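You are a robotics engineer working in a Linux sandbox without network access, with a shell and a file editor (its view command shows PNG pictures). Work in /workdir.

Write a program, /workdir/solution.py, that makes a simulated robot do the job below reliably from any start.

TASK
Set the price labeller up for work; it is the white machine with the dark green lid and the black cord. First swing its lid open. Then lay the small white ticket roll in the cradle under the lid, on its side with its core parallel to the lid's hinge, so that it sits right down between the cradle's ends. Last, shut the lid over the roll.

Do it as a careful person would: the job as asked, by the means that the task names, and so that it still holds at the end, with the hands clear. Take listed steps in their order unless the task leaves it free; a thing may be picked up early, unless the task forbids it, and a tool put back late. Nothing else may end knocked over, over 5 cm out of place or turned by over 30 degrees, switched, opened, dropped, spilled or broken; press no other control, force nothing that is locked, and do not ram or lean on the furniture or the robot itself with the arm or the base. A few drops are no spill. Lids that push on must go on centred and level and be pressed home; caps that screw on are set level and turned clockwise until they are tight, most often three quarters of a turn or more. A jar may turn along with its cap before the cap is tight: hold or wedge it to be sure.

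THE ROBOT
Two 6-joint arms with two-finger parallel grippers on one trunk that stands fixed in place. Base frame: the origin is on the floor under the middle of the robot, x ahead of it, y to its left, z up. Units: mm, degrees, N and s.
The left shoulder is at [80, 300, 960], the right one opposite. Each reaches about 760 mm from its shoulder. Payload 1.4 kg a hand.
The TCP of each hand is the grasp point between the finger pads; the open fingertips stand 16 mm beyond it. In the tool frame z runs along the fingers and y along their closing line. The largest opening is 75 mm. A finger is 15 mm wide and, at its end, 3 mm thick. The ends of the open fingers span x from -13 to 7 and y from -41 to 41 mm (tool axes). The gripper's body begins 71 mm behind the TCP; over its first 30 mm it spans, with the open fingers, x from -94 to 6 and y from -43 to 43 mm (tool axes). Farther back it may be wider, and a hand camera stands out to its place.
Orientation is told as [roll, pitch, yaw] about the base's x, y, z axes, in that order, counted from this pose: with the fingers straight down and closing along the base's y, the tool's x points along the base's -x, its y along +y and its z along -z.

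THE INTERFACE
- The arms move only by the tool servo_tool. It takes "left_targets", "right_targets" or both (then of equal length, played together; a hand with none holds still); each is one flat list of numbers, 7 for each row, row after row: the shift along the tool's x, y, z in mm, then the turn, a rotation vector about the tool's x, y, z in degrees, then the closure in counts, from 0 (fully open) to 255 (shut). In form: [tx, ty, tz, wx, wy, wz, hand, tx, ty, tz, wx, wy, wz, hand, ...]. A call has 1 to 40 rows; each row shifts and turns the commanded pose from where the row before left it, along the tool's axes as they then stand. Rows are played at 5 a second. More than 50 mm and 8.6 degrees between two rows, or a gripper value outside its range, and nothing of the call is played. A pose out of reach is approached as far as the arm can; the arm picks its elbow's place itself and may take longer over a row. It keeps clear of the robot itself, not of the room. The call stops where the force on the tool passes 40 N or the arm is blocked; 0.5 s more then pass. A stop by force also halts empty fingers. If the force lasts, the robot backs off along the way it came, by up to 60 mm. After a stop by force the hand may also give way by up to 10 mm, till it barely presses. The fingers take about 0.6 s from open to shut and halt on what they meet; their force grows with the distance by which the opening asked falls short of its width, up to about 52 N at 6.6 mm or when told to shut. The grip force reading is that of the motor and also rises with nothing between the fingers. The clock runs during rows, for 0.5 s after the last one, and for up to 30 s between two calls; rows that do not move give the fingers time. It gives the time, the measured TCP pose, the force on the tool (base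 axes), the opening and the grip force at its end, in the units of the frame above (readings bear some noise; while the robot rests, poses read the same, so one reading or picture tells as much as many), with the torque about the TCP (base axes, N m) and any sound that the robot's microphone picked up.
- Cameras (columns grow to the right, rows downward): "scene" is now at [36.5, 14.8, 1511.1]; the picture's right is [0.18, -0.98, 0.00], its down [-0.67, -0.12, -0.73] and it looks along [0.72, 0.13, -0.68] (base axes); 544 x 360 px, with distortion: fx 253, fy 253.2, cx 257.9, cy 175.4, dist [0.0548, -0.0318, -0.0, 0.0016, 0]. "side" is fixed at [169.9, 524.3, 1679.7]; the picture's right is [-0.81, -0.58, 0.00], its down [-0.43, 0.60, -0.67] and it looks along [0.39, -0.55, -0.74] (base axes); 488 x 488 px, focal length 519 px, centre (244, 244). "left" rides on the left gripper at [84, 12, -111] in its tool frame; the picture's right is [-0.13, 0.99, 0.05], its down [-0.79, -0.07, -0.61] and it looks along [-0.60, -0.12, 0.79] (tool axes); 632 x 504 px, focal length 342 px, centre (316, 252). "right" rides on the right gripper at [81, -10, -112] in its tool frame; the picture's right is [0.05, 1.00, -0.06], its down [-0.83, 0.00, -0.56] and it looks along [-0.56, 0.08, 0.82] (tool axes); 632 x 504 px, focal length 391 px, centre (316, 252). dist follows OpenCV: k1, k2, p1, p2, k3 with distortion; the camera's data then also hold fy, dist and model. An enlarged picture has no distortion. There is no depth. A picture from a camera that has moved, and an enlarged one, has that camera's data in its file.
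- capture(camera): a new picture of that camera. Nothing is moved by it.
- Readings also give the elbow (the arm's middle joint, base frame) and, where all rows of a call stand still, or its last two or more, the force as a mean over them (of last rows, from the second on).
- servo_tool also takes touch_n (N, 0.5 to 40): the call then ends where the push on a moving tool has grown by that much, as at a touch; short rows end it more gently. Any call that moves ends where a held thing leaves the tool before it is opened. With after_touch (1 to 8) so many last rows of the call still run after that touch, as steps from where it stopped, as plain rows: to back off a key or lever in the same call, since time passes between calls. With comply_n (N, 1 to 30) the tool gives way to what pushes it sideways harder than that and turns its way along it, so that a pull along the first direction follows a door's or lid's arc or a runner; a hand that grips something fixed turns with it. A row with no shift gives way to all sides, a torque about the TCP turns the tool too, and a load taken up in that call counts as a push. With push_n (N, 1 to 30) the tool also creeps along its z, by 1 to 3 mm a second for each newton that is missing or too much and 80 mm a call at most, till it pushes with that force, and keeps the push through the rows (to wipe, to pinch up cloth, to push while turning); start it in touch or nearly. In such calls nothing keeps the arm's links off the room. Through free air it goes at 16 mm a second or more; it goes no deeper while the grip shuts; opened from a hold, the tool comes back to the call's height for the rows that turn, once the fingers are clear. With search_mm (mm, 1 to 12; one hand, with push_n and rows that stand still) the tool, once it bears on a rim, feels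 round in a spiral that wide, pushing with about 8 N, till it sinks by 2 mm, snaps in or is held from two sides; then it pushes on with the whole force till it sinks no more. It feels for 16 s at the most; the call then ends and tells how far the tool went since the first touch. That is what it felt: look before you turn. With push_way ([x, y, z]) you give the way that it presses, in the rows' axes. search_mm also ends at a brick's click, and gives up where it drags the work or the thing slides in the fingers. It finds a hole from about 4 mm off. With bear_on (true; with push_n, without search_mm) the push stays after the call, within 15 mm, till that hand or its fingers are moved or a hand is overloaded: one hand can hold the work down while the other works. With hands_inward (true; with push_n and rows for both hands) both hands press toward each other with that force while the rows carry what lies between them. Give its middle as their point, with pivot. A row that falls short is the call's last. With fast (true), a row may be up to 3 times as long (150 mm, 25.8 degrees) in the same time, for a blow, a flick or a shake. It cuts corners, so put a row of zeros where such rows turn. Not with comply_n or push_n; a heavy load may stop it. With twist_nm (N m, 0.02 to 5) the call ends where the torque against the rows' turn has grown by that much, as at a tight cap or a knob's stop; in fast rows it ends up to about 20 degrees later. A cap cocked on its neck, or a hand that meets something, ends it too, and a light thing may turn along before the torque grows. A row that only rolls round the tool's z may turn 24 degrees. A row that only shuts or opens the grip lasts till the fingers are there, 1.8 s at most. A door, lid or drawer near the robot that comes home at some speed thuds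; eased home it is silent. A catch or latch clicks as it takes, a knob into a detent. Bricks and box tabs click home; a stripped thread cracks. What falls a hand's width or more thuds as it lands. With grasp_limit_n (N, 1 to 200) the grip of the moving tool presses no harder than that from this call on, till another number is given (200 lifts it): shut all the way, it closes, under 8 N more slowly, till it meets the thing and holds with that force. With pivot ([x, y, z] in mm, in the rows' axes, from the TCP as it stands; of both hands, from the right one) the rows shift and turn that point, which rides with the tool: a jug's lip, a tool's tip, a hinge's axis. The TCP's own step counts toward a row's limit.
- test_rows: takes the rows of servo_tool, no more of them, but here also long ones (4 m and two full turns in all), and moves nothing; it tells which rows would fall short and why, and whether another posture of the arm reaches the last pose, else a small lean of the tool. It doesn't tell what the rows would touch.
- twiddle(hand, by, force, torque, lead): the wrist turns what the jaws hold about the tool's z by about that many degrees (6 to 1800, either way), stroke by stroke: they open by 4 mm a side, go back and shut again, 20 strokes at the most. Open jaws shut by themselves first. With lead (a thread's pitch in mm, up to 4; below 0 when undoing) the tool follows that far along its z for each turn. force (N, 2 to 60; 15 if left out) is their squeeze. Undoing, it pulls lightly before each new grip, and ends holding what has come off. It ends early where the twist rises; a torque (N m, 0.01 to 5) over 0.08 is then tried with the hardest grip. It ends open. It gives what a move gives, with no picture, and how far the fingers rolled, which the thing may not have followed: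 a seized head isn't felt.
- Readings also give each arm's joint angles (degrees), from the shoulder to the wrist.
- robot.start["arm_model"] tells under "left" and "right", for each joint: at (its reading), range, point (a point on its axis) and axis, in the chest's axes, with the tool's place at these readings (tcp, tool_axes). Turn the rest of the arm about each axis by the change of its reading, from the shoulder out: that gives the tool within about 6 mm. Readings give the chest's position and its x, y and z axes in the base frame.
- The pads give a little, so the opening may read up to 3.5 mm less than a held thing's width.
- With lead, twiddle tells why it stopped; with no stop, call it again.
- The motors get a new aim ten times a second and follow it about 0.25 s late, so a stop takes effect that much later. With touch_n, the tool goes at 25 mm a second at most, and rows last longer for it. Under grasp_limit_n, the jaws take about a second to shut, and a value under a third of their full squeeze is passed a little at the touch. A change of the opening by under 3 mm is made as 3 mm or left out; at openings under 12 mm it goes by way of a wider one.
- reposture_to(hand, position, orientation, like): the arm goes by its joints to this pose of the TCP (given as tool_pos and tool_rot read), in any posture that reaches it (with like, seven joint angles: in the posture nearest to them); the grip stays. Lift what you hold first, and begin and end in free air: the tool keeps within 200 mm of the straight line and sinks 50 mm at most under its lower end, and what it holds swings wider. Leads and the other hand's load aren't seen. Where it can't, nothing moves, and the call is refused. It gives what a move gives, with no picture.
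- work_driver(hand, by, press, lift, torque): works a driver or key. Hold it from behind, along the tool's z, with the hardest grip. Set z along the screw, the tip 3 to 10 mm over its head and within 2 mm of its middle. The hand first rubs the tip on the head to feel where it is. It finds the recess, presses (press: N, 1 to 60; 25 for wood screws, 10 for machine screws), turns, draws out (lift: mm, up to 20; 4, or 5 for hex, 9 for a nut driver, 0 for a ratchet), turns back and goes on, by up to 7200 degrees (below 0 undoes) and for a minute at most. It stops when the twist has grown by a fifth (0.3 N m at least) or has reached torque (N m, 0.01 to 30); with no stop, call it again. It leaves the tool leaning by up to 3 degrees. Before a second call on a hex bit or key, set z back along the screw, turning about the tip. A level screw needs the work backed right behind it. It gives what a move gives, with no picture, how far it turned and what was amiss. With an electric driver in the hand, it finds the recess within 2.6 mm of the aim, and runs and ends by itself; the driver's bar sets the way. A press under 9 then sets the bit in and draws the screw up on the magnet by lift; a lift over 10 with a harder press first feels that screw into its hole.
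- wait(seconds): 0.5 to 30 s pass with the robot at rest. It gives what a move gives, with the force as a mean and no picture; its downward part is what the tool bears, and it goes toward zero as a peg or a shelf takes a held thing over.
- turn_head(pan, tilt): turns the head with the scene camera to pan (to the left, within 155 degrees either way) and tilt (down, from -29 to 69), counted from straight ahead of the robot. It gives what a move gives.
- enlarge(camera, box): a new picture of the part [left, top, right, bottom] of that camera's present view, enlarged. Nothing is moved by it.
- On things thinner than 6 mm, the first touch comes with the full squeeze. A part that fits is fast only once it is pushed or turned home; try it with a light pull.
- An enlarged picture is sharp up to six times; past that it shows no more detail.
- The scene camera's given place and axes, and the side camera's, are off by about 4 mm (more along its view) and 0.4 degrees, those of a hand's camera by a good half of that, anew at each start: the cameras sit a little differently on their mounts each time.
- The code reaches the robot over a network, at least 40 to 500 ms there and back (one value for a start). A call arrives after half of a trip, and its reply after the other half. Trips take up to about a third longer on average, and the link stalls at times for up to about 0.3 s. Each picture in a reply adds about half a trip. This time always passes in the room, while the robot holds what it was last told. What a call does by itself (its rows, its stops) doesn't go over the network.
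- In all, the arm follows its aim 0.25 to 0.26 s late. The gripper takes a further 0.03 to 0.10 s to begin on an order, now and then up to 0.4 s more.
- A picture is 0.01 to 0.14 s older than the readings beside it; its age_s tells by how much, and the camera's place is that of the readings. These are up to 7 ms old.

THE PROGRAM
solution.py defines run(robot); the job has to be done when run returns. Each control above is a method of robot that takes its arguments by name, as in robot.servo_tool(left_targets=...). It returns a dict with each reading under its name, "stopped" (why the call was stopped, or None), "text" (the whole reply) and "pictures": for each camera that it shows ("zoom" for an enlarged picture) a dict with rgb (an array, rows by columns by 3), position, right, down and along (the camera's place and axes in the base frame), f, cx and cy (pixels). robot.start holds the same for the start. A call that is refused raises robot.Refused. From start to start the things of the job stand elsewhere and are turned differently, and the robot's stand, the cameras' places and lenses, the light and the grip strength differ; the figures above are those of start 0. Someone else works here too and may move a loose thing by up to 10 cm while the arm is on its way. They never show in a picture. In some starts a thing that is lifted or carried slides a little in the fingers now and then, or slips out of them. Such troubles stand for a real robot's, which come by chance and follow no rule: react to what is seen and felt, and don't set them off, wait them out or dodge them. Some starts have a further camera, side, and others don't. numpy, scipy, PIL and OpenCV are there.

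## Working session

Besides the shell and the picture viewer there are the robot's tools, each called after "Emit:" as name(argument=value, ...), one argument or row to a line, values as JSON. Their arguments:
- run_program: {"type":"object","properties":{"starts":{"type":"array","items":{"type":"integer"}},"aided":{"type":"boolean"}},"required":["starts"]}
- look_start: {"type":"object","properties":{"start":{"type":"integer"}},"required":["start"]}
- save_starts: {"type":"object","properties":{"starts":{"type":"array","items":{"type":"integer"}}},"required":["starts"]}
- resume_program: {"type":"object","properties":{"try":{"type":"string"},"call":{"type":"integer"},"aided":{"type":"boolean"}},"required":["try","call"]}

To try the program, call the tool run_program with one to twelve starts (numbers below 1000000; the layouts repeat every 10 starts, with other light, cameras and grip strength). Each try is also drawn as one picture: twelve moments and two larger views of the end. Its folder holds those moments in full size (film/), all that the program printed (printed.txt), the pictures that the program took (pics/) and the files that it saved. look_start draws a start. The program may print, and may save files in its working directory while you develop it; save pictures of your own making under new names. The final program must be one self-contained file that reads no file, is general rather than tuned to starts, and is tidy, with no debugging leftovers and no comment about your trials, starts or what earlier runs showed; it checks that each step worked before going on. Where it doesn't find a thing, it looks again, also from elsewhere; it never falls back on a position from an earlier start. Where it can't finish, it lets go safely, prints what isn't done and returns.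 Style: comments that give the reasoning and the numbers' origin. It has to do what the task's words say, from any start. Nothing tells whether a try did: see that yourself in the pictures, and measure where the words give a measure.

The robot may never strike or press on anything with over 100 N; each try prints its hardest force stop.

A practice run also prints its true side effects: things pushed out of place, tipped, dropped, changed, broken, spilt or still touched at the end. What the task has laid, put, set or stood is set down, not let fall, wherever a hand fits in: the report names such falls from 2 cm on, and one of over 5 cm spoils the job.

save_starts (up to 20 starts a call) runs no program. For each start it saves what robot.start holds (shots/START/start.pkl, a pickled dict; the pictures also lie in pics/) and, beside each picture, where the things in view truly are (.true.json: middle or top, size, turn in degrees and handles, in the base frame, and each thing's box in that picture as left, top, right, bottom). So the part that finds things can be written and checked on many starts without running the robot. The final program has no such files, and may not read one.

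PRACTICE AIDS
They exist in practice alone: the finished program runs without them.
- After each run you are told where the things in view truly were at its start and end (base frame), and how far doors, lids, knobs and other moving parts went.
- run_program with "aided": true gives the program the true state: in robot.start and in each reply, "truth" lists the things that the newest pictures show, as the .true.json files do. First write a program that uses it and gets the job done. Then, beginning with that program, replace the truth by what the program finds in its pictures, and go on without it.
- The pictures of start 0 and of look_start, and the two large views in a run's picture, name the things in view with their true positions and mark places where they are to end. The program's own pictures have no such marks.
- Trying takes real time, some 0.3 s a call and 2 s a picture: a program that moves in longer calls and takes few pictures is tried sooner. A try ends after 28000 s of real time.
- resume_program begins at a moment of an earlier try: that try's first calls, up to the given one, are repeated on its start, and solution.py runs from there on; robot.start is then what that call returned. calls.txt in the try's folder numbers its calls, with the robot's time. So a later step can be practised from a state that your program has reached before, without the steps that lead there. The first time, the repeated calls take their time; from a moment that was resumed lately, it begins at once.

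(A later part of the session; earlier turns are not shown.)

View /workdir/tmp/scenes.png

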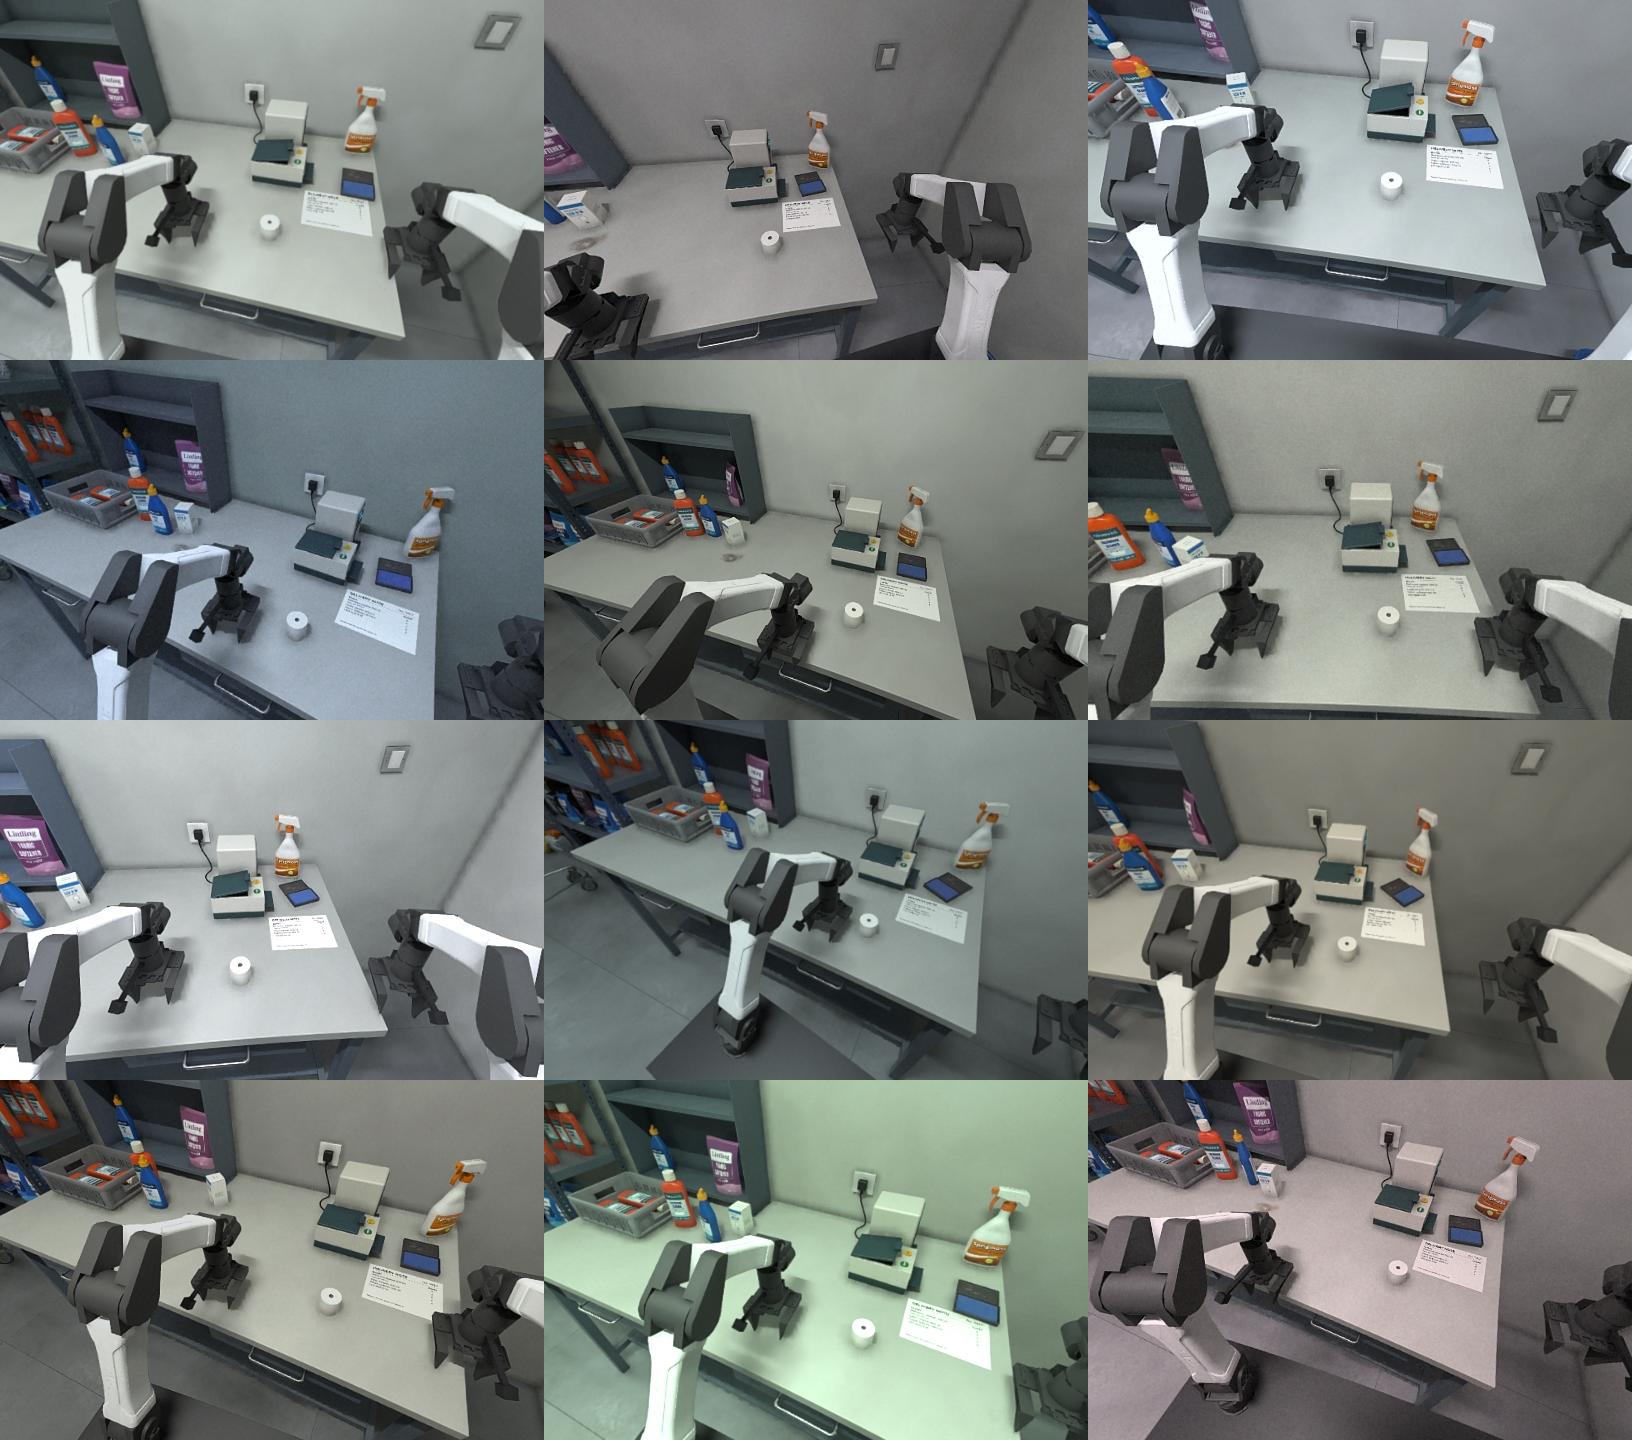

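View /workdir/tmp/sides.png

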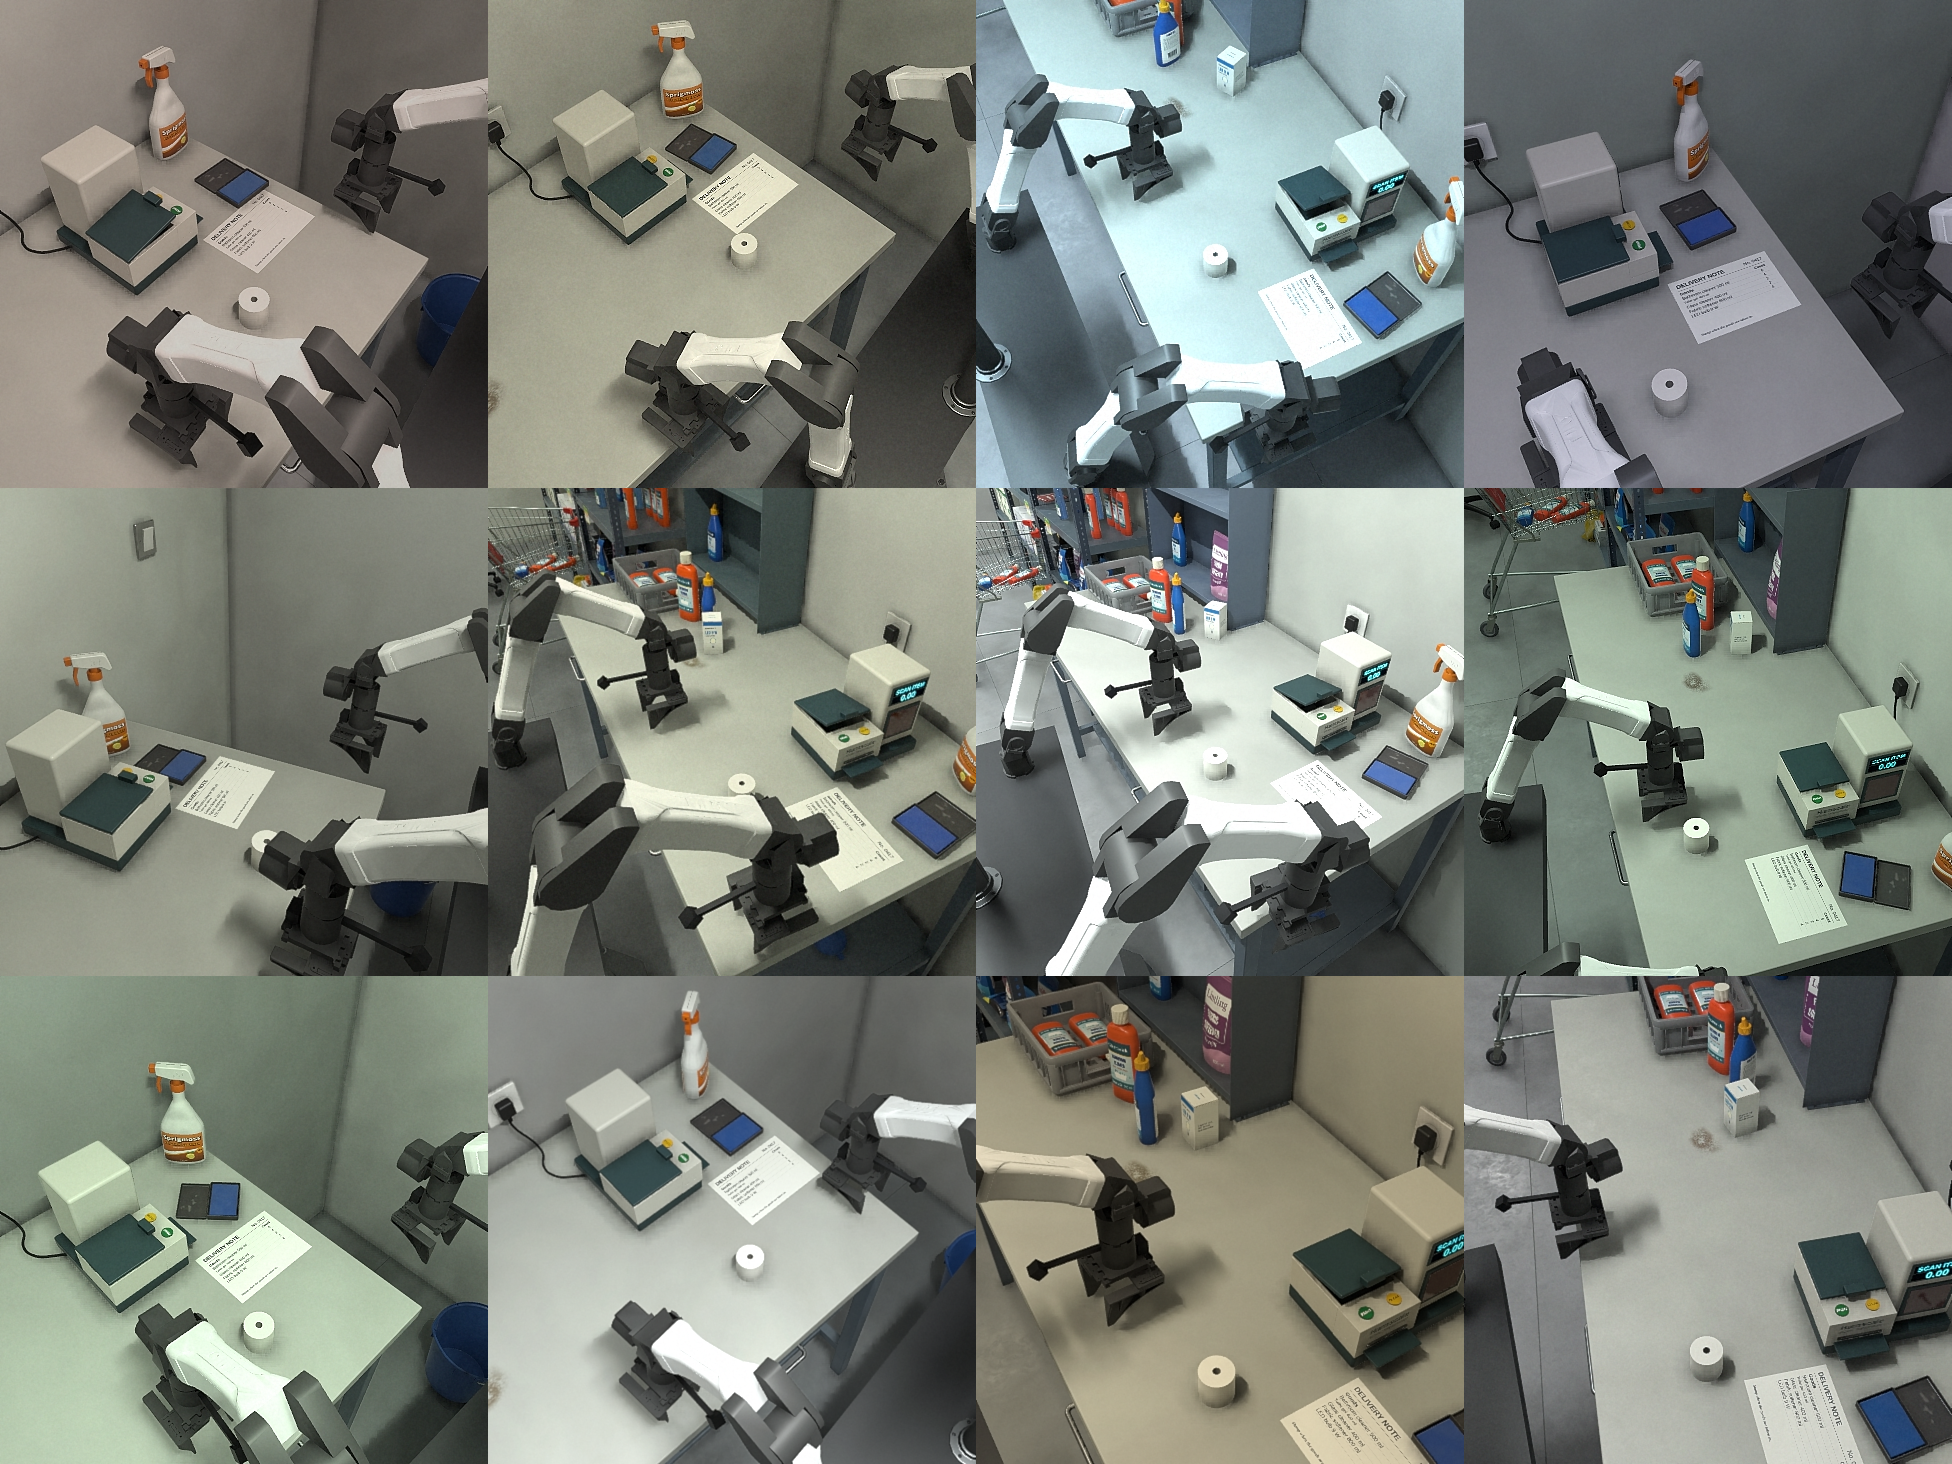

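```bash
cd /workdir; cat > solution.py <<'EOF'
import numpy as np
def proj(p, X):
    d=np.array(X,float)-p['position']; z=d@p['along']
    return p['cx']+p['f']*(d@p['right'])/z, p['cy']+p['f']*(d@p['down'])/z
def run(robot):
    s=robot.start
    T={t['name']:t for t in (s['truth']['things'] if isinstance(s['truth'],dict) else s['truth'])}
    print(s['truth'])
    c=T['labeller roll lid']['centre']
    for cam,h in (('scene',40),('side',70)):
        u,v=proj(s['pictures'][cam],c)
        r=robot.enlarge(camera=cam, box=[int(u-h),int(v-h),int(u+h),int(v+h)])
        print(r['text'], {k:(v if k!='rgb' else v.shape) for k,v in r['pictures']['zoom'].items()}, list(r))
    u,v=proj(s['pictures']['scene'],T['ticket roll']['centre'])
    r=robot.enlarge(camera='scene', box=[int(u-45),int(v-30),int(u+45),int(v+30)])
    print({k:(v if k!='rgb' else v.shape) for k,v in r['pictures']['zoom'].items()})
    r=robot.servo_tool(left_targets=[0,0,-40,0,0,0,0]*4)
    print(r['text'], list(r['pictures']))
    r=robot.test_rows(left_targets=[-400,0,0,0,0,0,0, -100,0,0,0,0,0,0])
    print(r)
EOF
```

```text
(no output)
```

Emit:
run_program(
  starts=[2,7],
  aided=true,
)

```text
start 2: the program ran to its end; ended at 4 s after 5 calls; force stops 0; side effects: none; picture: runs/003_start2/film.png
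truly, at the start (base frame, mm): labeller roll lid middle [757.0, 22.0, 992.0], turned to 16.8 degrees (shut 0.0, open 105.0); ticket roll middle [490.0, -1.0, 895.0], turned 79.0 degrees; labeller roll bay top [757.0, 22.0, 902.0], turned -1.0 degrees; right bench drawer middle [462.0, 64.0, 748.0], slid to 0.0 (shut 0.0, open 330.0); delivery note middle [621.0, -209.0, 867.0], turned -91.0 degrees; ink pad middle [785.0, -258.0, 875.0], turned -79.0 degrees
truly, at the end (base frame, mm): labeller roll lid middle [757.0, 22.0, 992.0], turned to 16.8 degrees (shut 0.0, open 105.0); ticket roll middle [490.0, -1.0, 895.0], turned 79.0 degrees; labeller roll bay top [757.0, 22.0, 902.0], turned -1.0 degrees; delivery note middle [621.0, -209.0, 867.0], turned -91.0 degrees; right bench drawer middle [462.0, 64.0, 748.0], slid to 0.0 (shut 0.0, open 330.0); ink pad middle [785.0, -258.0, 875.0], turned -79.0 degrees
truly, parts that move: labeller roll lid turns from 0 (shut) to 105 (open) degrees: 16.8 at the start, 16.8 to 16.8 on the way, 16.8 at the end; right bench drawer slides from 0 (shut) to 330 (open) mm: 0 at the start, 0 to 0 on the way, 0 at the end
   9.7, 1501.8]), 'right': array([ 0.1245, -0.9922,  0.    ]), 'down': array([-0.7553, -0.0947, -0.6485]), 'along': array([ 0.6435,  0.0807, -0.7612]), 'f': 1674.7, 'cx': 126.0, 'cy': 78.2, 'age_s': 0.115, 'rgb': (358, 544, 3)}
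clock: 3.4
left_tool_pos: [402.9, 301.8, 1011.9]
left_tool_rot: [0.3, -2.2, 0.0]
left_contact_force: [-5.0, 0.1, -2.0]
left_ft_torque: [-0.01, -0.17, -0.01]
left_gripper_width: 75.0
left_gripper_force: 0.0
left_joint angles: [-0.2, 24.9, 0.0, 66.4, 86.5, 90.3, -0.2]
left_elbow: [191.0, 300.3, 1198.8]
left hand out of reach, approached as far as the arm can: row 4 (row 4: joint 4 at its end (1 is at the shoulder); short by 38.0 mm and 0.0 degrees)
right_tool_pos: [379.6, -409.1, 885.7]
right_tool_rot: [-0.5, -0.4, 0.6]
right_contact_force: [0.2, 0.1, -0.4]
right_ft_torque: [0.01, -0.01, 0.0]
right_gripper_width: 75.0
right_gripper_force: 0.0
right_joint angles: [-16.5, 25.9, 0.0, 94.2, 59.3, 90.3, -17.1]
right_elbow: [190.1, -338.0, 1197.0]
left joints allow a turn about the tool's z of: [120.0, -120.0]
chest position: [-0.0, -0.0, 960.0]
chest axes: [[1.0, 0.0, 0.0], [0.0, 1.0, 0.0], [0.0, 0.0, 1.0]]
head pan, tilt: [7.2, 49.6] []
{'stopped': None, 'text': 'left hand would fall short: row 1, 2 (row 1: joint 4 at its end (1 is at the shoulder); short by 391.0 mm and 0.0 degrees; no clear posture reaches the last pose from here)', 'left hand would fall short': 'row 1, 2 (row 1: joint 4 at its end (1 is at the shoulder); short by 391.0 mm and 0.0 degrees; no clear posture reaches the last pose from here)', 'truth': [{'name': 'labeller roll lid', 'centre': [757.0, 22.0, 992.0], 'handles': [[756.0, -32.0, 1020.0]], 'moves': 'turns', 'axis': [-1.0, 0.02, 0.0], 'pivot': [758.0, 87.0, 972.0], 'now': 16.8, 'shut_open': [0.0, 105.0]}, {'name': 'ticket roll', 'centre': [490.0, -1.0, 895.0], 'size': [56.0, 56.0, 57.0], 'yaw': 79.0, 'tilt': 0, 'foot_top_z': [867.0, 924.0]}, {'name': 'labeller roll bay', 'top': [757.0, 22.0, 902.0], 'size': [100.0, 60.0], 'yaw': -1.0}, {'name': 'delivery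 note', 'centre': [621.0, -209.0, 867.0], 'size': [210.0, 148.0, 0.0], 'yaw': -91.0, 'tilt': 0, 'foot_top_z': [867.0, 867.0]}, {'name': 'right bench drawer', 'centre': [462.0, 64.0, 748.0], 'handles': [[289.0, 67.0, 762.0]], 'moves': 'slides', 'axis': [-1.0, 0.02, 0.0], 'now': 0.0, 'shut_open': [0.0, 330.0]}, {'name': 'ink pad', 'centre': [785.0, -258.0, 875.0], 'size': [110.0, 144.0, 16.0], 'yaw': -79.0, 'tilt': 0, 'foot_top_z': [867.0, 883.0]}], 'pictures': {}}

start 7: the program ran to its end; ended at 3 s after 5 calls; force stops 0; side effects: none; picture: runs/003_start7/film.png
truly, at the start (base frame, mm): labeller roll lid middle [789.0, 267.0, 967.0], turned to -0.0 degrees (shut 0.0, open 105.0); ticket roll middle [501.0, 182.0, 890.0], turned -177.0 degrees; right bench drawer middle [491.0, 276.0, 742.0], slid to 0.0 (shut 0.0, open 330.0); delivery note middle [682.0, 24.0, 861.0], turned -84.0 degrees; print key middle [768.0, 178.0, 963.0], slid to -0.0 (shut 0.0, open 2.0); clear key middle [823.0, 183.0, 963.0], slid to -0.0 (shut 0.0, open 2.0)
truly, at the end (base frame, mm): labeller roll lid middle [789.0, 267.0, 967.0], turned to -0.0 degrees (shut 0.0, open 105.0); ticket roll middle [501.0, 182.0, 890.0], turned -177.0 degrees; right bench drawer middle [491.0, 276.0, 742.0], slid to 0.0 (shut 0.0, open 330.0); print key middle [768.0, 178.0, 963.0], slid to -0.0 (shut 0.0, open 2.0); delivery note middle [682.0, 24.0, 861.0], turned -84.0 degrees; clear key middle [823.0, 183.0, 963.0], slid to -0.0 (shut 0.0, open 2.0)
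truly, parts that move: labeller roll lid turns from 0 (shut) to 105 (open) degrees: -0 at the start, -0 to -0 on the way, -0 at the end; right bench drawer slides from 0 (shut) to 330 (open) mm: 0 at the start, 0 to 0 on the way, 0 at the end; print key slides from 0 (shut) to 2 (open) mm: -0 at the start, -0 to -0 on the way, -0 at the end; clear key slides from 0 (shut) to 2 (open) mm: -0 at the start, -0 to -0 on the way, -0 at the end
rray([ 0.5916,  0.3775, -0.7125]), 'f': 1446.8, 'cx': 15.1, 'cy': 6.0, 'age_s': 0.019, 'rgb': (358, 544, 3)}
clock: 2.9
left_tool_pos: [394.0, 298.1, 1009.6]
left_tool_rot: [0.3, 0.1, -0.8]
left_contact_force: [-4.2, -0.3, -3.2]
left_ft_torque: [0.02, -0.01, -0.04]
left_gripper_width: 75.0
left_gripper_force: 0.1
left_joint angles: [0.5, 24.9, 0.0, 67.3, 87.9, 90.3, -0.2]
left_elbow: [191.1, 298.9, 1199.1]
left hand out of reach, approached as far as the arm can: row 4 (row 4: joint 4 at its end (1 is at the shoulder); short by 34.0 mm and 0.0 degrees)
right_tool_pos: [397.5, -299.4, 884.8]
right_tool_rot: [-0.3, -0.2, 0.5]
right_contact_force: [0.1, 0.8, -0.1]
right_ft_torque: [-0.04, -0.03, -0.02]
right_gripper_width: 75.0
right_gripper_force: 0.1
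right_joint angles: [0.3, 26.7, 0.0, 93.4, 59.7, 90.3, -0.3]
right_elbow: [197.9, -299.1, 1196.1]
left joints allow a turn about the tool's z of: [120.0, -120.0]
chest position: [0.1, -0.1, 960.0]
chest axes: [[1.0, 0.0, 0.0], [0.0, 1.0, 0.0], [0.0, 0.0, 1.0]]
head pan, tilt: [32.5, 45.4] []
{'stopped': None, 'text': 'left hand would fall short: row 1, 2 (row 1: joint 4 at its end (1 is at the shoulder); short by 396.0 mm and 0.0 degrees; no clear posture reaches the last pose from here)', 'left hand would fall short': 'row 1, 2 (row 1: joint 4 at its end (1 is at the shoulder); short by 396.0 mm and 0.0 degrees; no clear posture reaches the last pose from here)', 'truth': [{'name': 'labeller roll lid', 'centre': [789.0, 267.0, 967.0], 'handles': [[795.0, 207.0, 978.0]], 'moves': 'turns', 'axis': [-0.99, -0.1, 0.0], 'pivot': [782.0, 334.0, 966.0], 'now': -0.0, 'shut_open': [0.0, 105.0]}, {'name': 'ticket roll', 'centre': [501.0, 182.0, 890.0], 'size': [56.0, 56.0, 57.0], 'yaw': -177.0, 'tilt': 0, 'foot_top_z': [861.0, 918.0]}, {'name': 'right bench drawer', 'centre': [491.0, 276.0, 742.0], 'handles': [[319.0, 258.0, 756.0]], 'moves': 'slides', 'axis': [-0.99, -0.1, 0.0], 'now': 0.0, 'shut_open': [0.0, 330.0]}, {'name': 'print key', 'centre': [768.0, 178.0, 963.0], 'handles': [[768.0, 178.0, 965.0]], 'moves': 'slides', 'axis': [0.0, 0.0, -1.0], 'now': -0.0, 'shut_open': [0.0, 2.0]}, {'name': 'delivery note', 'centre': [682.0, 24.0, 861.0], 'size': [210.0, 148.0, 0.0], 'yaw': -84.0, 'tilt': 0, 'foot_top_z': [861.0, 861.0]}, {'name': 'clear key', 'centre': [823.0, 183.0, 963.0], 'handles': [[823.0, 183.0, 965.0]], 'moves': 'slides', 'axis': [0.0, 0.0, -1.0], 'now': -0.0, 'shut_open': [0.0, 2.0]}], 'pictures': {}}
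```

```bash
cd /workdir; ls runs/003_start2 runs/003_start2/*/; cat runs/003_start2/calls.txt; head -c 2500 runs/003_start2/printed.txt | tail -c 1500; python3 -c "
import numpy as np, glob
from PIL import Image
fs=sorted(glob.glob('runs/003_start2/pics/*zoom*.png'))+sorted(glob.glob('runs/003_start7/pics/*zoom*.png'))
print(fs)
W=Image.new('RGB',(1650,1000))
for i,f in enumerate(fs):
    im=Image.open(f); print(im.size); W.paste(im,((i%3)*550,(i//3)*500))
W.save('tmp/z.png')
"
```

```text
runs/003_start2:
calls.txt
film
film.png
pics
printed.txt
solution.py

runs/003_start2/film/:
00_0s.png
01_0s.png
02_0s.png
03_0s.png
04_0s.png
05_0s.png
06_4s.png
07_4s.png
08_4s.png
09_4s.png
10_4s.png
11_4s.png

runs/003_start2/pics/:
000_left.json
000_left.png
000_right.json
000_right.png
000_scene.json
000_scene.png
000_side.json
000_side.png
001_zoom.json
001_zoom.png
002_zoom.json
002_zoom.png
003_zoom.json
003_zoom.png
1 0.2 s enlarge
2 0.8 s enlarge
3 1.5 s enlarge
4 3.4 s servo_tool
5 3.9 s test_rows
7, 1501.8]), 'right': array([ 0.1245, -0.9922,  0.    ]), 'down': array([-0.7553, -0.0947, -0.6485]), 'along': array([ 0.6435,  0.0807, -0.7612]), 'f': 1275.6, 'cx': 156.3, 'cy': 503.7, 'age_s': 0.131, 'rgb': (358, 544, 3)} ['stopped', 'text', '4.56 times; it has an f, cx and cy of its own', 'truth', 'pictures']
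3.49 times; it has an f, cx and cy of its own {'position': array([ 156. , -701.5, 2113.7]), 'right': array([ 0.8964, -0.4433,  0.    ]), 'down': array([-0.368 , -0.7441, -0.5576]), 'along': array([ 0.2471,  0.4998, -0.8301]), 'f': 2179.7, 'cx': -83.7, 'cy': 449.7, 'age_s': 0.136, 'rgb': (488, 488, 3)} ['stopped', 'text', '3.49 times; it has an f, cx and cy of its own', 'truth', 'pictures']
{'position': array([  31.6,    9.7, 1501.8]), 'right': array([ 0.1245, -0.9922,  0.    ]), 'down': array([-0.7553, -0.0947, -0.6485]), 'along': array([ 0.6435,  0.0807, -0.7612]), 'f': 1674.7, 'cx': 126.0, 'cy': 78.2, 'age_s': 0.115, 'rgb': (358, 544, 3)}
clock: 3.4
left_tool_pos: [402.9, 301.8, 1011.9]
left_tool_rot: [0.3, -2.2, 0.0]
left_contact_force: [-5.0, 0.1, -2.0]
left_ft_torque: [-0.01, -0.17, -0.01]
left_gripper_width: 75.0
left_gripper_force: 0.0
left_joint angles: [-0.2, 24.9, 0.0, 66.4, 86.5, 90.3, -0.2]
left_elbow: [191.0, 300.3, 1198.8]
left hand out of reach, approached as far as the arm can: row 4 (row 4: joint 4 at its end (1 is at the shoulder); short by 38.0 mm and 0.0 degrees)
right_tool_pos: [379.6, -409.1, 885.7]
right_tool_rot: [-0.5, -0.4, 0.6]
right_contact['runs/003_start2/pics/001_zoom.png', 'runs/003_start2/pics/002_zoom.png', 'runs/003_start2/pics/003_zoom.png', 'runs/003_start7/pics/001_zoom.png', 'runs/003_start7/pics/002_zoom.png', 'runs/003_start7/pics/003_zoom.png']
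(544, 358)
(488, 488)
(544, 358)
(544, 358)
(488, 488)
(544, 358)
```

View /workdir/tmp/z.png

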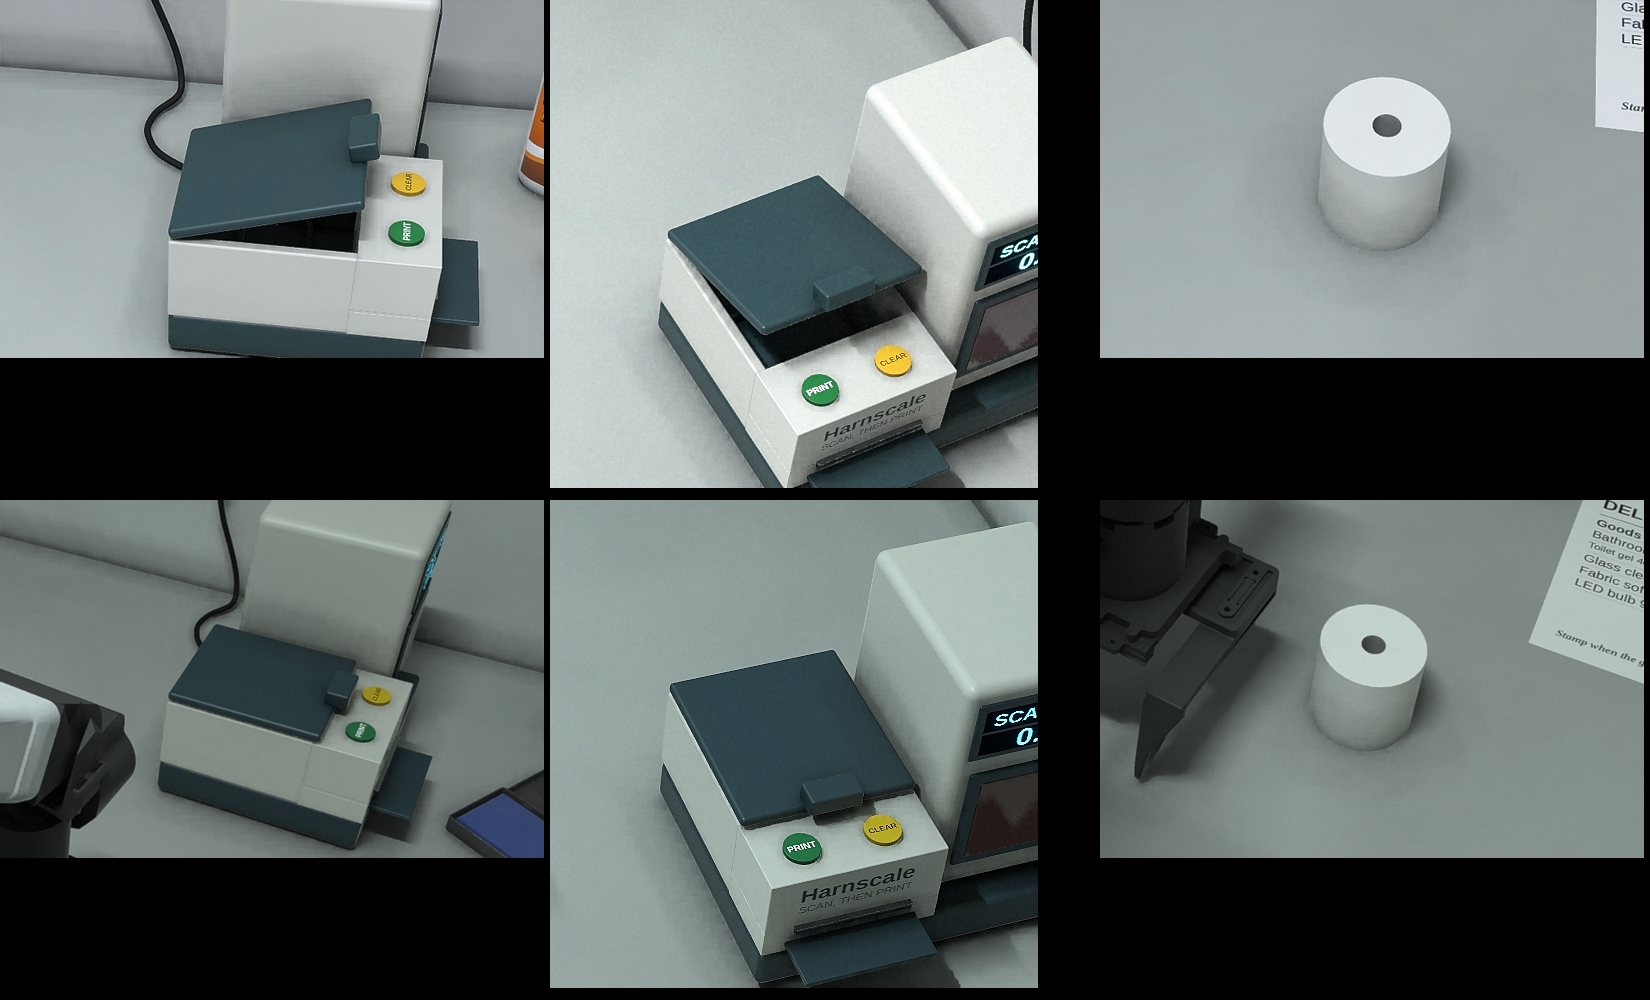

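```bash
cd /workdir; mkdir -p dev; cat > dev/kin.py <<'EOF'
import numpy as np, pickle, json
from scipy.spatial.transform import Rotation as Rot
np.set_printoptions(precision=1, suppress=True, linewidth=160)
DOWN = np.diag([-1.0, 1.0, -1.0])
J=[0,1,3,4,5,6]
def unit(v):
    v=np.asarray(v,float); return v/np.linalg.norm(v)
def rot(axis,deg):
    a=unit(axis); t=np.radians(deg)
    K=np.array([[0,-a[2],a[1]],[a[2],0,-a[0]],[-a[1],a[0],0]])
    return np.eye(3)+np.sin(t)*K+(1-np.cos(t))*K@K
def rotvec(R): return Rot.from_matrix(R).as_rotvec(degrees=True)
def rpy(r): return Rot.from_euler('xyz',r,degrees=True).as_matrix()@DOWN
def aim(az,pitch,roll=0):
    "tool z toward azimuth az, pitch below horizontal; roll about tool z (0: camera underneath)"
    return rot([0,0,1],az)@rot([0,1,0],pitch-90)@DOWN@rot([0,0,1],roll)
class Kin:
    def __init__(s,start,side):
        m=start['arm_model'][side]; c=np.array(start['chest position']); 
        s.at=np.array(m['at'])[J]; s.axis=np.array([unit(a) for a in np.array(m['axis'])[J]]); s.pt=np.array(m['point'])[J]+c
        s.rng=np.array(m['range'])[J]; s.tcp=np.array(m['tcp'])+c
        s.R=Rot.from_matrix(np.array(m['tool_axes']).T).as_matrix()
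    def fk(s,q,jac=False):
        R=np.eye(3); t=np.zeros(3); A=[];P=[]
        for a,p,d in zip(s.axis,s.pt,q-s.at):
            A.append(R@a); P.append(R@p+t)
            r=rot(a,d); t=t+R@(p-r@p); R=R@r
        p=R@s.tcp+t
        if jac:
            A=np.array(A);P=np.array(P)
            return p,R@s.R,np.vstack([np.cross(A,p-P).T*np.pi/180,A.T]),P
        return p,R@s.R
    def ik(s,p,R,q0,n=60):
        q=np.array(q0,float); W=np.array([1,1,1,4,4,4.])
        lo=s.rng[:,0].copy(); lo[2]=15; hi=s.rng[:,1]
        for i in range(n):
            a,B,Jm,_=s.fk(q,True); e=np.r_[p-a,rotvec(R@B.T)]*W
            if np.linalg.norm(e)<0.02: break
            Jw=Jm*W[:,None]; d=np.linalg.solve(Jw.T@Jw+0.02*np.eye(6),Jw.T@e)
            q=np.clip(q+d*min(1,15/np.abs(d).max()),lo,hi)
        return q,np.linalg.norm(e)
class Arm:
    def __init__(s,robot,side):
        s.robot=robot; s.side=side; s.k=Kin(robot.start,side); s.read(robot.start); s.cp,s.cR=s.p.copy(),s.R.copy(); s.cq=s.q.copy(); s.grip=0
    def read(s,r):
        s.last=r; s.p=np.array(r[s.side+'_tool_pos']); s.R=rpy(r[s.side+'_tool_rot']); s.q=np.array(r[s.side+'_joint angles'])[J]
        s.F=np.array(r[s.side+'_contact_force']); s.w=r[s.side+'_gripper_width']
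    def play(s,poses,**kw):
        for i in range(0,len(poses),40):
            rows=[]
            for p,R in poses[i:i+40]:
                rows+=list(s.cR.T@(p-s.cp))+list(rotvec(s.cR.T@R))+[s.grip]; s.cp,s.cR=np.array(p,float),R
            r=s.robot.servo_tool(**{s.side+'_targets':[float(x) for x in rows]},**kw); s.read(r)
            s.cq=s.k.ik(s.cp,s.cR,s.q)[0]
            extra=[l for l in r['text'].split('\n') if not l.startswith(('left_','right_','chest','head','clock','left joints','right joints'))]
            log(s.side,r['clock'],'cmd',s.cp,'d',s.p-s.cp,'dR',rotvec(s.R@s.cR.T),'q',s.q,'dq',s.q-s.cq,'fk',s.k.fk(s.q)[0]-s.p,'F',s.F,'w',s.w,r['stopped'],extra)
            if r['stopped']: break
        return r
    def line(s,p,R=None,step=30,turn=6,**kw):
        R=s.cR if R is None else R; p=np.array(p,float); w=rotvec(R@s.cR.T)
        n=int(max(1,np.ceil(np.linalg.norm(p-s.cp)/step),np.ceil(np.linalg.norm(w)/turn)))
        return s.play([(s.cp+(p-s.cp)*t,Rot.from_rotvec(w*t,degrees=True).as_matrix()@s.cR) for t in np.arange(1,n+1)/n],**kw)
    def joint(s,q,step=40,turn=7,**kw):
        n=1
        while True:
            P=[s.k.fk(s.cq+(q-s.cq)*t) for t in np.arange(1,n+1)/n]; Q=[(s.cp,s.cR)]+P
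            if all(np.linalg.norm(a[0]-b[0])<step and np.linalg.norm(rotvec(a[1].T@b[1]))<turn for a,b in zip(Q,P)): break
            n+=1
        return s.play(P,**kw)
    def goto(s,p,R,**kw):
        q,e=s.k.ik(np.array(p,float),R,s.cq)
        if e>1: log('IK miss',e,q)
        return s.joint(q,**kw)
    def hand(s,g,n=1,**kw):
        s.grip=g; return s.play([(s.cp,s.cR)]*n,**kw)
def log(*a):
    with open('log.txt','a') as f: print(*a,file=f)
def proj(p, X):
    d=np.array(X,float)-p['position']; z=d@p['along']
    return np.stack([p['cx']+p['f']*(d@p['right'])/z, p['cy']+p.get('fy',p['f'])*(d@p['down'])/z],-1)
def zoom(robot,cam,pic,X,mm):
    u,v=proj(pic,X); H,W=pic['rgb'].shape[:2]; h=mm*pic['f']/((np.array(X)-pic['position'])@pic['along']); w=h*W/H
    u=np.clip(u,w,W-w); v=np.clip(v,h,H-h)
    return robot.enlarge(camera=cam,box=[int(u-w),int(v-h),int(u+w),int(v+h)])['pictures']['zoom']
EOF
cat > dev/p1.py <<'EOF'
def run(robot):
    s=robot.start
    T={t['name']:t for t in s['truth']}
    L=Arm(robot,'left'); sc=s['pictures']['scene']; sd=s['pictures']['side']
    L.line(L.cp+[0,0,90])
    L.goto([520,220,1120],aim(0,20))
    L.hand(0,2)
    zoom(robot,'scene',sc,L.p-L.R[:,2]*60,130)
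    # side on to the head camera
    L.goto([450,60,1150],aim(-85,10,-60))
    zoom(robot,'scene',sc,L.p-L.R[:,2]*70,130)
    zoom(robot,'scene',sc,L.p-L.R[:,2]*30-L.R[:,0]*30,70)
    L.hand(255,2)
    zoom(robot,'scene',sc,L.p-L.R[:,2]*30-L.R[:,0]*30,70)
    L.goto([450,60,1150],aim(-85,10,50))
    zoom(robot,'scene',sc,L.p-L.R[:,2]*70,130)
    zoom(robot,'scene',sc,L.p-L.R[:,2]*30-L.R[:,0]*30,70)
    L.hand(0,2)
    zoom(robot,'scene',sc,L.p-L.R[:,2]*30-L.R[:,0]*30,70)
    L.goto([600,330,1040],aim(0,15))
    for x in (700,760,790,805,815,822,828,834,840):
        L.line([x,330,1000])
    L.line([700,330,1000])
    L.hand(0,2)
EOF
cat dev/kin.py dev/p1.py > solution.py
python3 - <<'EOF'
import sys; sys.path.insert(0,'dev')
from kin import *
s=pickle.load(open('shots/0/start.pkl','rb'))
k=Kin(s,'left')
for p,R in (([520,220,1120],aim(0,20)),([450,60,1150],aim(-85,10,-60)),([450,60,1150],aim(-85,10,50)),([600,330,1040],aim(0,15)),([805,330,1000],aim(0,15)),([815,330,1000],aim(0,15))):
    print(k.ik(np.array(p),R,k.at))
for i in range(10):
    t=json.load(open(f'shots/{i}/pics/000_scene.true.json'))['things']; T={o['name']:o for o in t}
    l=T['labeller roll lid']; a=-np.array(l['axis']); yaw=np.degrees(np.arctan2(a[1],a[0])); c=np.array(l['pivot'])+rot([0,0,1],yaw)@[0,-65,0]
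    print(i,c,round(yaw,1),[(round(np.hypot(c[0]-60,c[1]-y)-20),round(np.degrees(np.arctan2(c[1]-y,c[0]-60))-yaw)) for y in (300,-300)], T['ticket roll']['centre'], rot([0,0,1],-yaw)@(np.array(T['ticket roll']['centre'])-c))
EOF
```

```text
(array([ 14.1,  -2.6, 101.7,  11.5, 103.2,   4.9]), np.float64(0.008818185258390284))
(array([10.6, 19.7, 76.6, 27. , 18.5, 28.1]), np.float64(0.011550932844607389))
(array([ 13.9,   3.5,  96. ,  19.1,  21.3, -76.9]), np.float64(0.005801380587654782))
(array([ -4.4,  12.9, 107.6, -15.4,  85.8,  -1.1]), np.float64(0.0001902823214574486))
(array([-2.9, 77.6, 15. , 20.4, 87.2, -0.7]), np.float64(77.09703044955654))
(array([-2.8, 79.8, 15. , 22.6, 87.3, -0.7]), np.float64(136.29950223743194))
0 [745.8  89.1 964. ] -2.9 [(697, -14), (768, 32)] [481.0, 62.0, 888.0] [-263.1  -40.3  -76. ]
1 [753.2  71.5 974. ] -6.9 [(710, -11), (766, 35)] [481.0, 13.0, 898.0] [-263.2  -90.8  -76. ]
2 [756.7  22.  972. ] -1.1 [(730, -21), (748, 26)] [490.0, -1.0, 895.0] [-266.2  -28.3  -77. ]
3 [771.8 140.4 972. ] -6.3 [(709, -6), (817, 38)] [480.0, 130.0, 895.0] [-288.9  -42.6  -77. ]
4 [784.2 179.1 974. ] 2.9 [(714, -12), (848, 31)] [494.0, 93.0, 897.0] [-294.2  -71.5  -77. ]
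5 [767.6  43.1 968. ] 2.3 [(733, -22), (766, 24)] [504.0, -40.0, 891.0] [-266.7  -72.5  -77. ]
6 [778.8 155.5 956. ] 6.9 [(713, -18), (831, 25)] [487.0, 92.0, 880.0] [-297.3  -27.9  -76. ]
7 [788.5 269.3 966. ] 5.8 [(709, -8), (905, 32)] [501.0, 182.0, 890.0] [-294.9  -58.   -76. ]
8 [763.5 238.2 959. ] 4.0 [(686, -9), (866, 33)] [486.0, 123.0, 883.0] [-284.9  -95.5  -76. ]
9 [773.2  16.5 966. ] -6.9 [(747, -15), (760, 31)] [487.0, 0.0, 890.0] [-282.1  -50.8  -76. ]
```

Emit:
run_program(
  starts=[0],
  aided=true,
)

```text
start 0: the program ran to its end; ended at 30 s after 26 calls; force stops 0; side effects: none; picture: runs/004_start0/film.png
truly, at the start (base frame, mm): labeller roll lid middle [746.0, 87.0, 976.0], turned to 9.6 degrees (shut 0.0, open 105.0); ticket roll middle [481.0, 62.0, 888.0], turned -97.0 degrees; right bench drawer middle [453.0, 139.0, 740.0], slid to 0.0 (shut 0.0, open 330.0); delivery note middle [604.0, -138.0, 859.0], turned -93.0 degrees; ink pad middle [742.0, -218.0, 867.0], turned -96.0 degrees; print key middle [712.0, 1.0, 961.0], slid to -0.0 (shut 0.0, open 2.0)
truly, at the end (base frame, mm): labeller roll lid middle [746.0, 87.0, 976.0], turned to 9.6 degrees (shut 0.0, open 105.0); ticket roll middle [481.0, 62.0, 888.0], turned -97.0 degrees; delivery note middle [604.0, -138.0, 859.0], turned -93.0 degrees; price labeller middle [804.0, 45.0, 967.0], turned -3.0 degrees; print key middle [712.0, 1.0, 961.0], slid to -0.0 (shut 0.0, open 2.0); boxed bulb middle [798.0, 626.0, 917.0], turned -94.0 degrees; ink pad middle [742.0, -218.0, 867.0], turned -96.0 degrees; clear key middle [767.0, -1.0, 961.0], slid to -0.0 (shut 0.0, open 2.0); price labeller cord middle [981.0, 188.0, 897.0]; right bench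 drawer middle [453.0, 139.0, 740.0], slid to 0.0 (shut 0.0, open 330.0); toilet gel bottle middle [707.0, 704.0, 953.0], turned -113.0 degrees; toilet gel cap middle [707.0, 704.0, 1054.0], turned -113.0 degrees; price labeller plug middle [1039.0, 212.0, 1029.0], turned -93.0 degrees
truly, parts that move: labeller roll lid turns from 0 (shut) to 105 (open) degrees: 9.6 at the start, 9.6 to 9.6 on the way, 9.6 at the end; right bench drawer slides from 0 (shut) to 330 (open) mm: 0 at the start, 0 to 0 on the way, 0 at the end; print key slides from 0 (shut) to 2 (open) mm: -0 at the start, -0 to -0 on the way, -0 at the end; clear key slides from 0 (shut) to 2 (open) mm: -0 at the start, -0 to -0 on the way, -0 at the end
```

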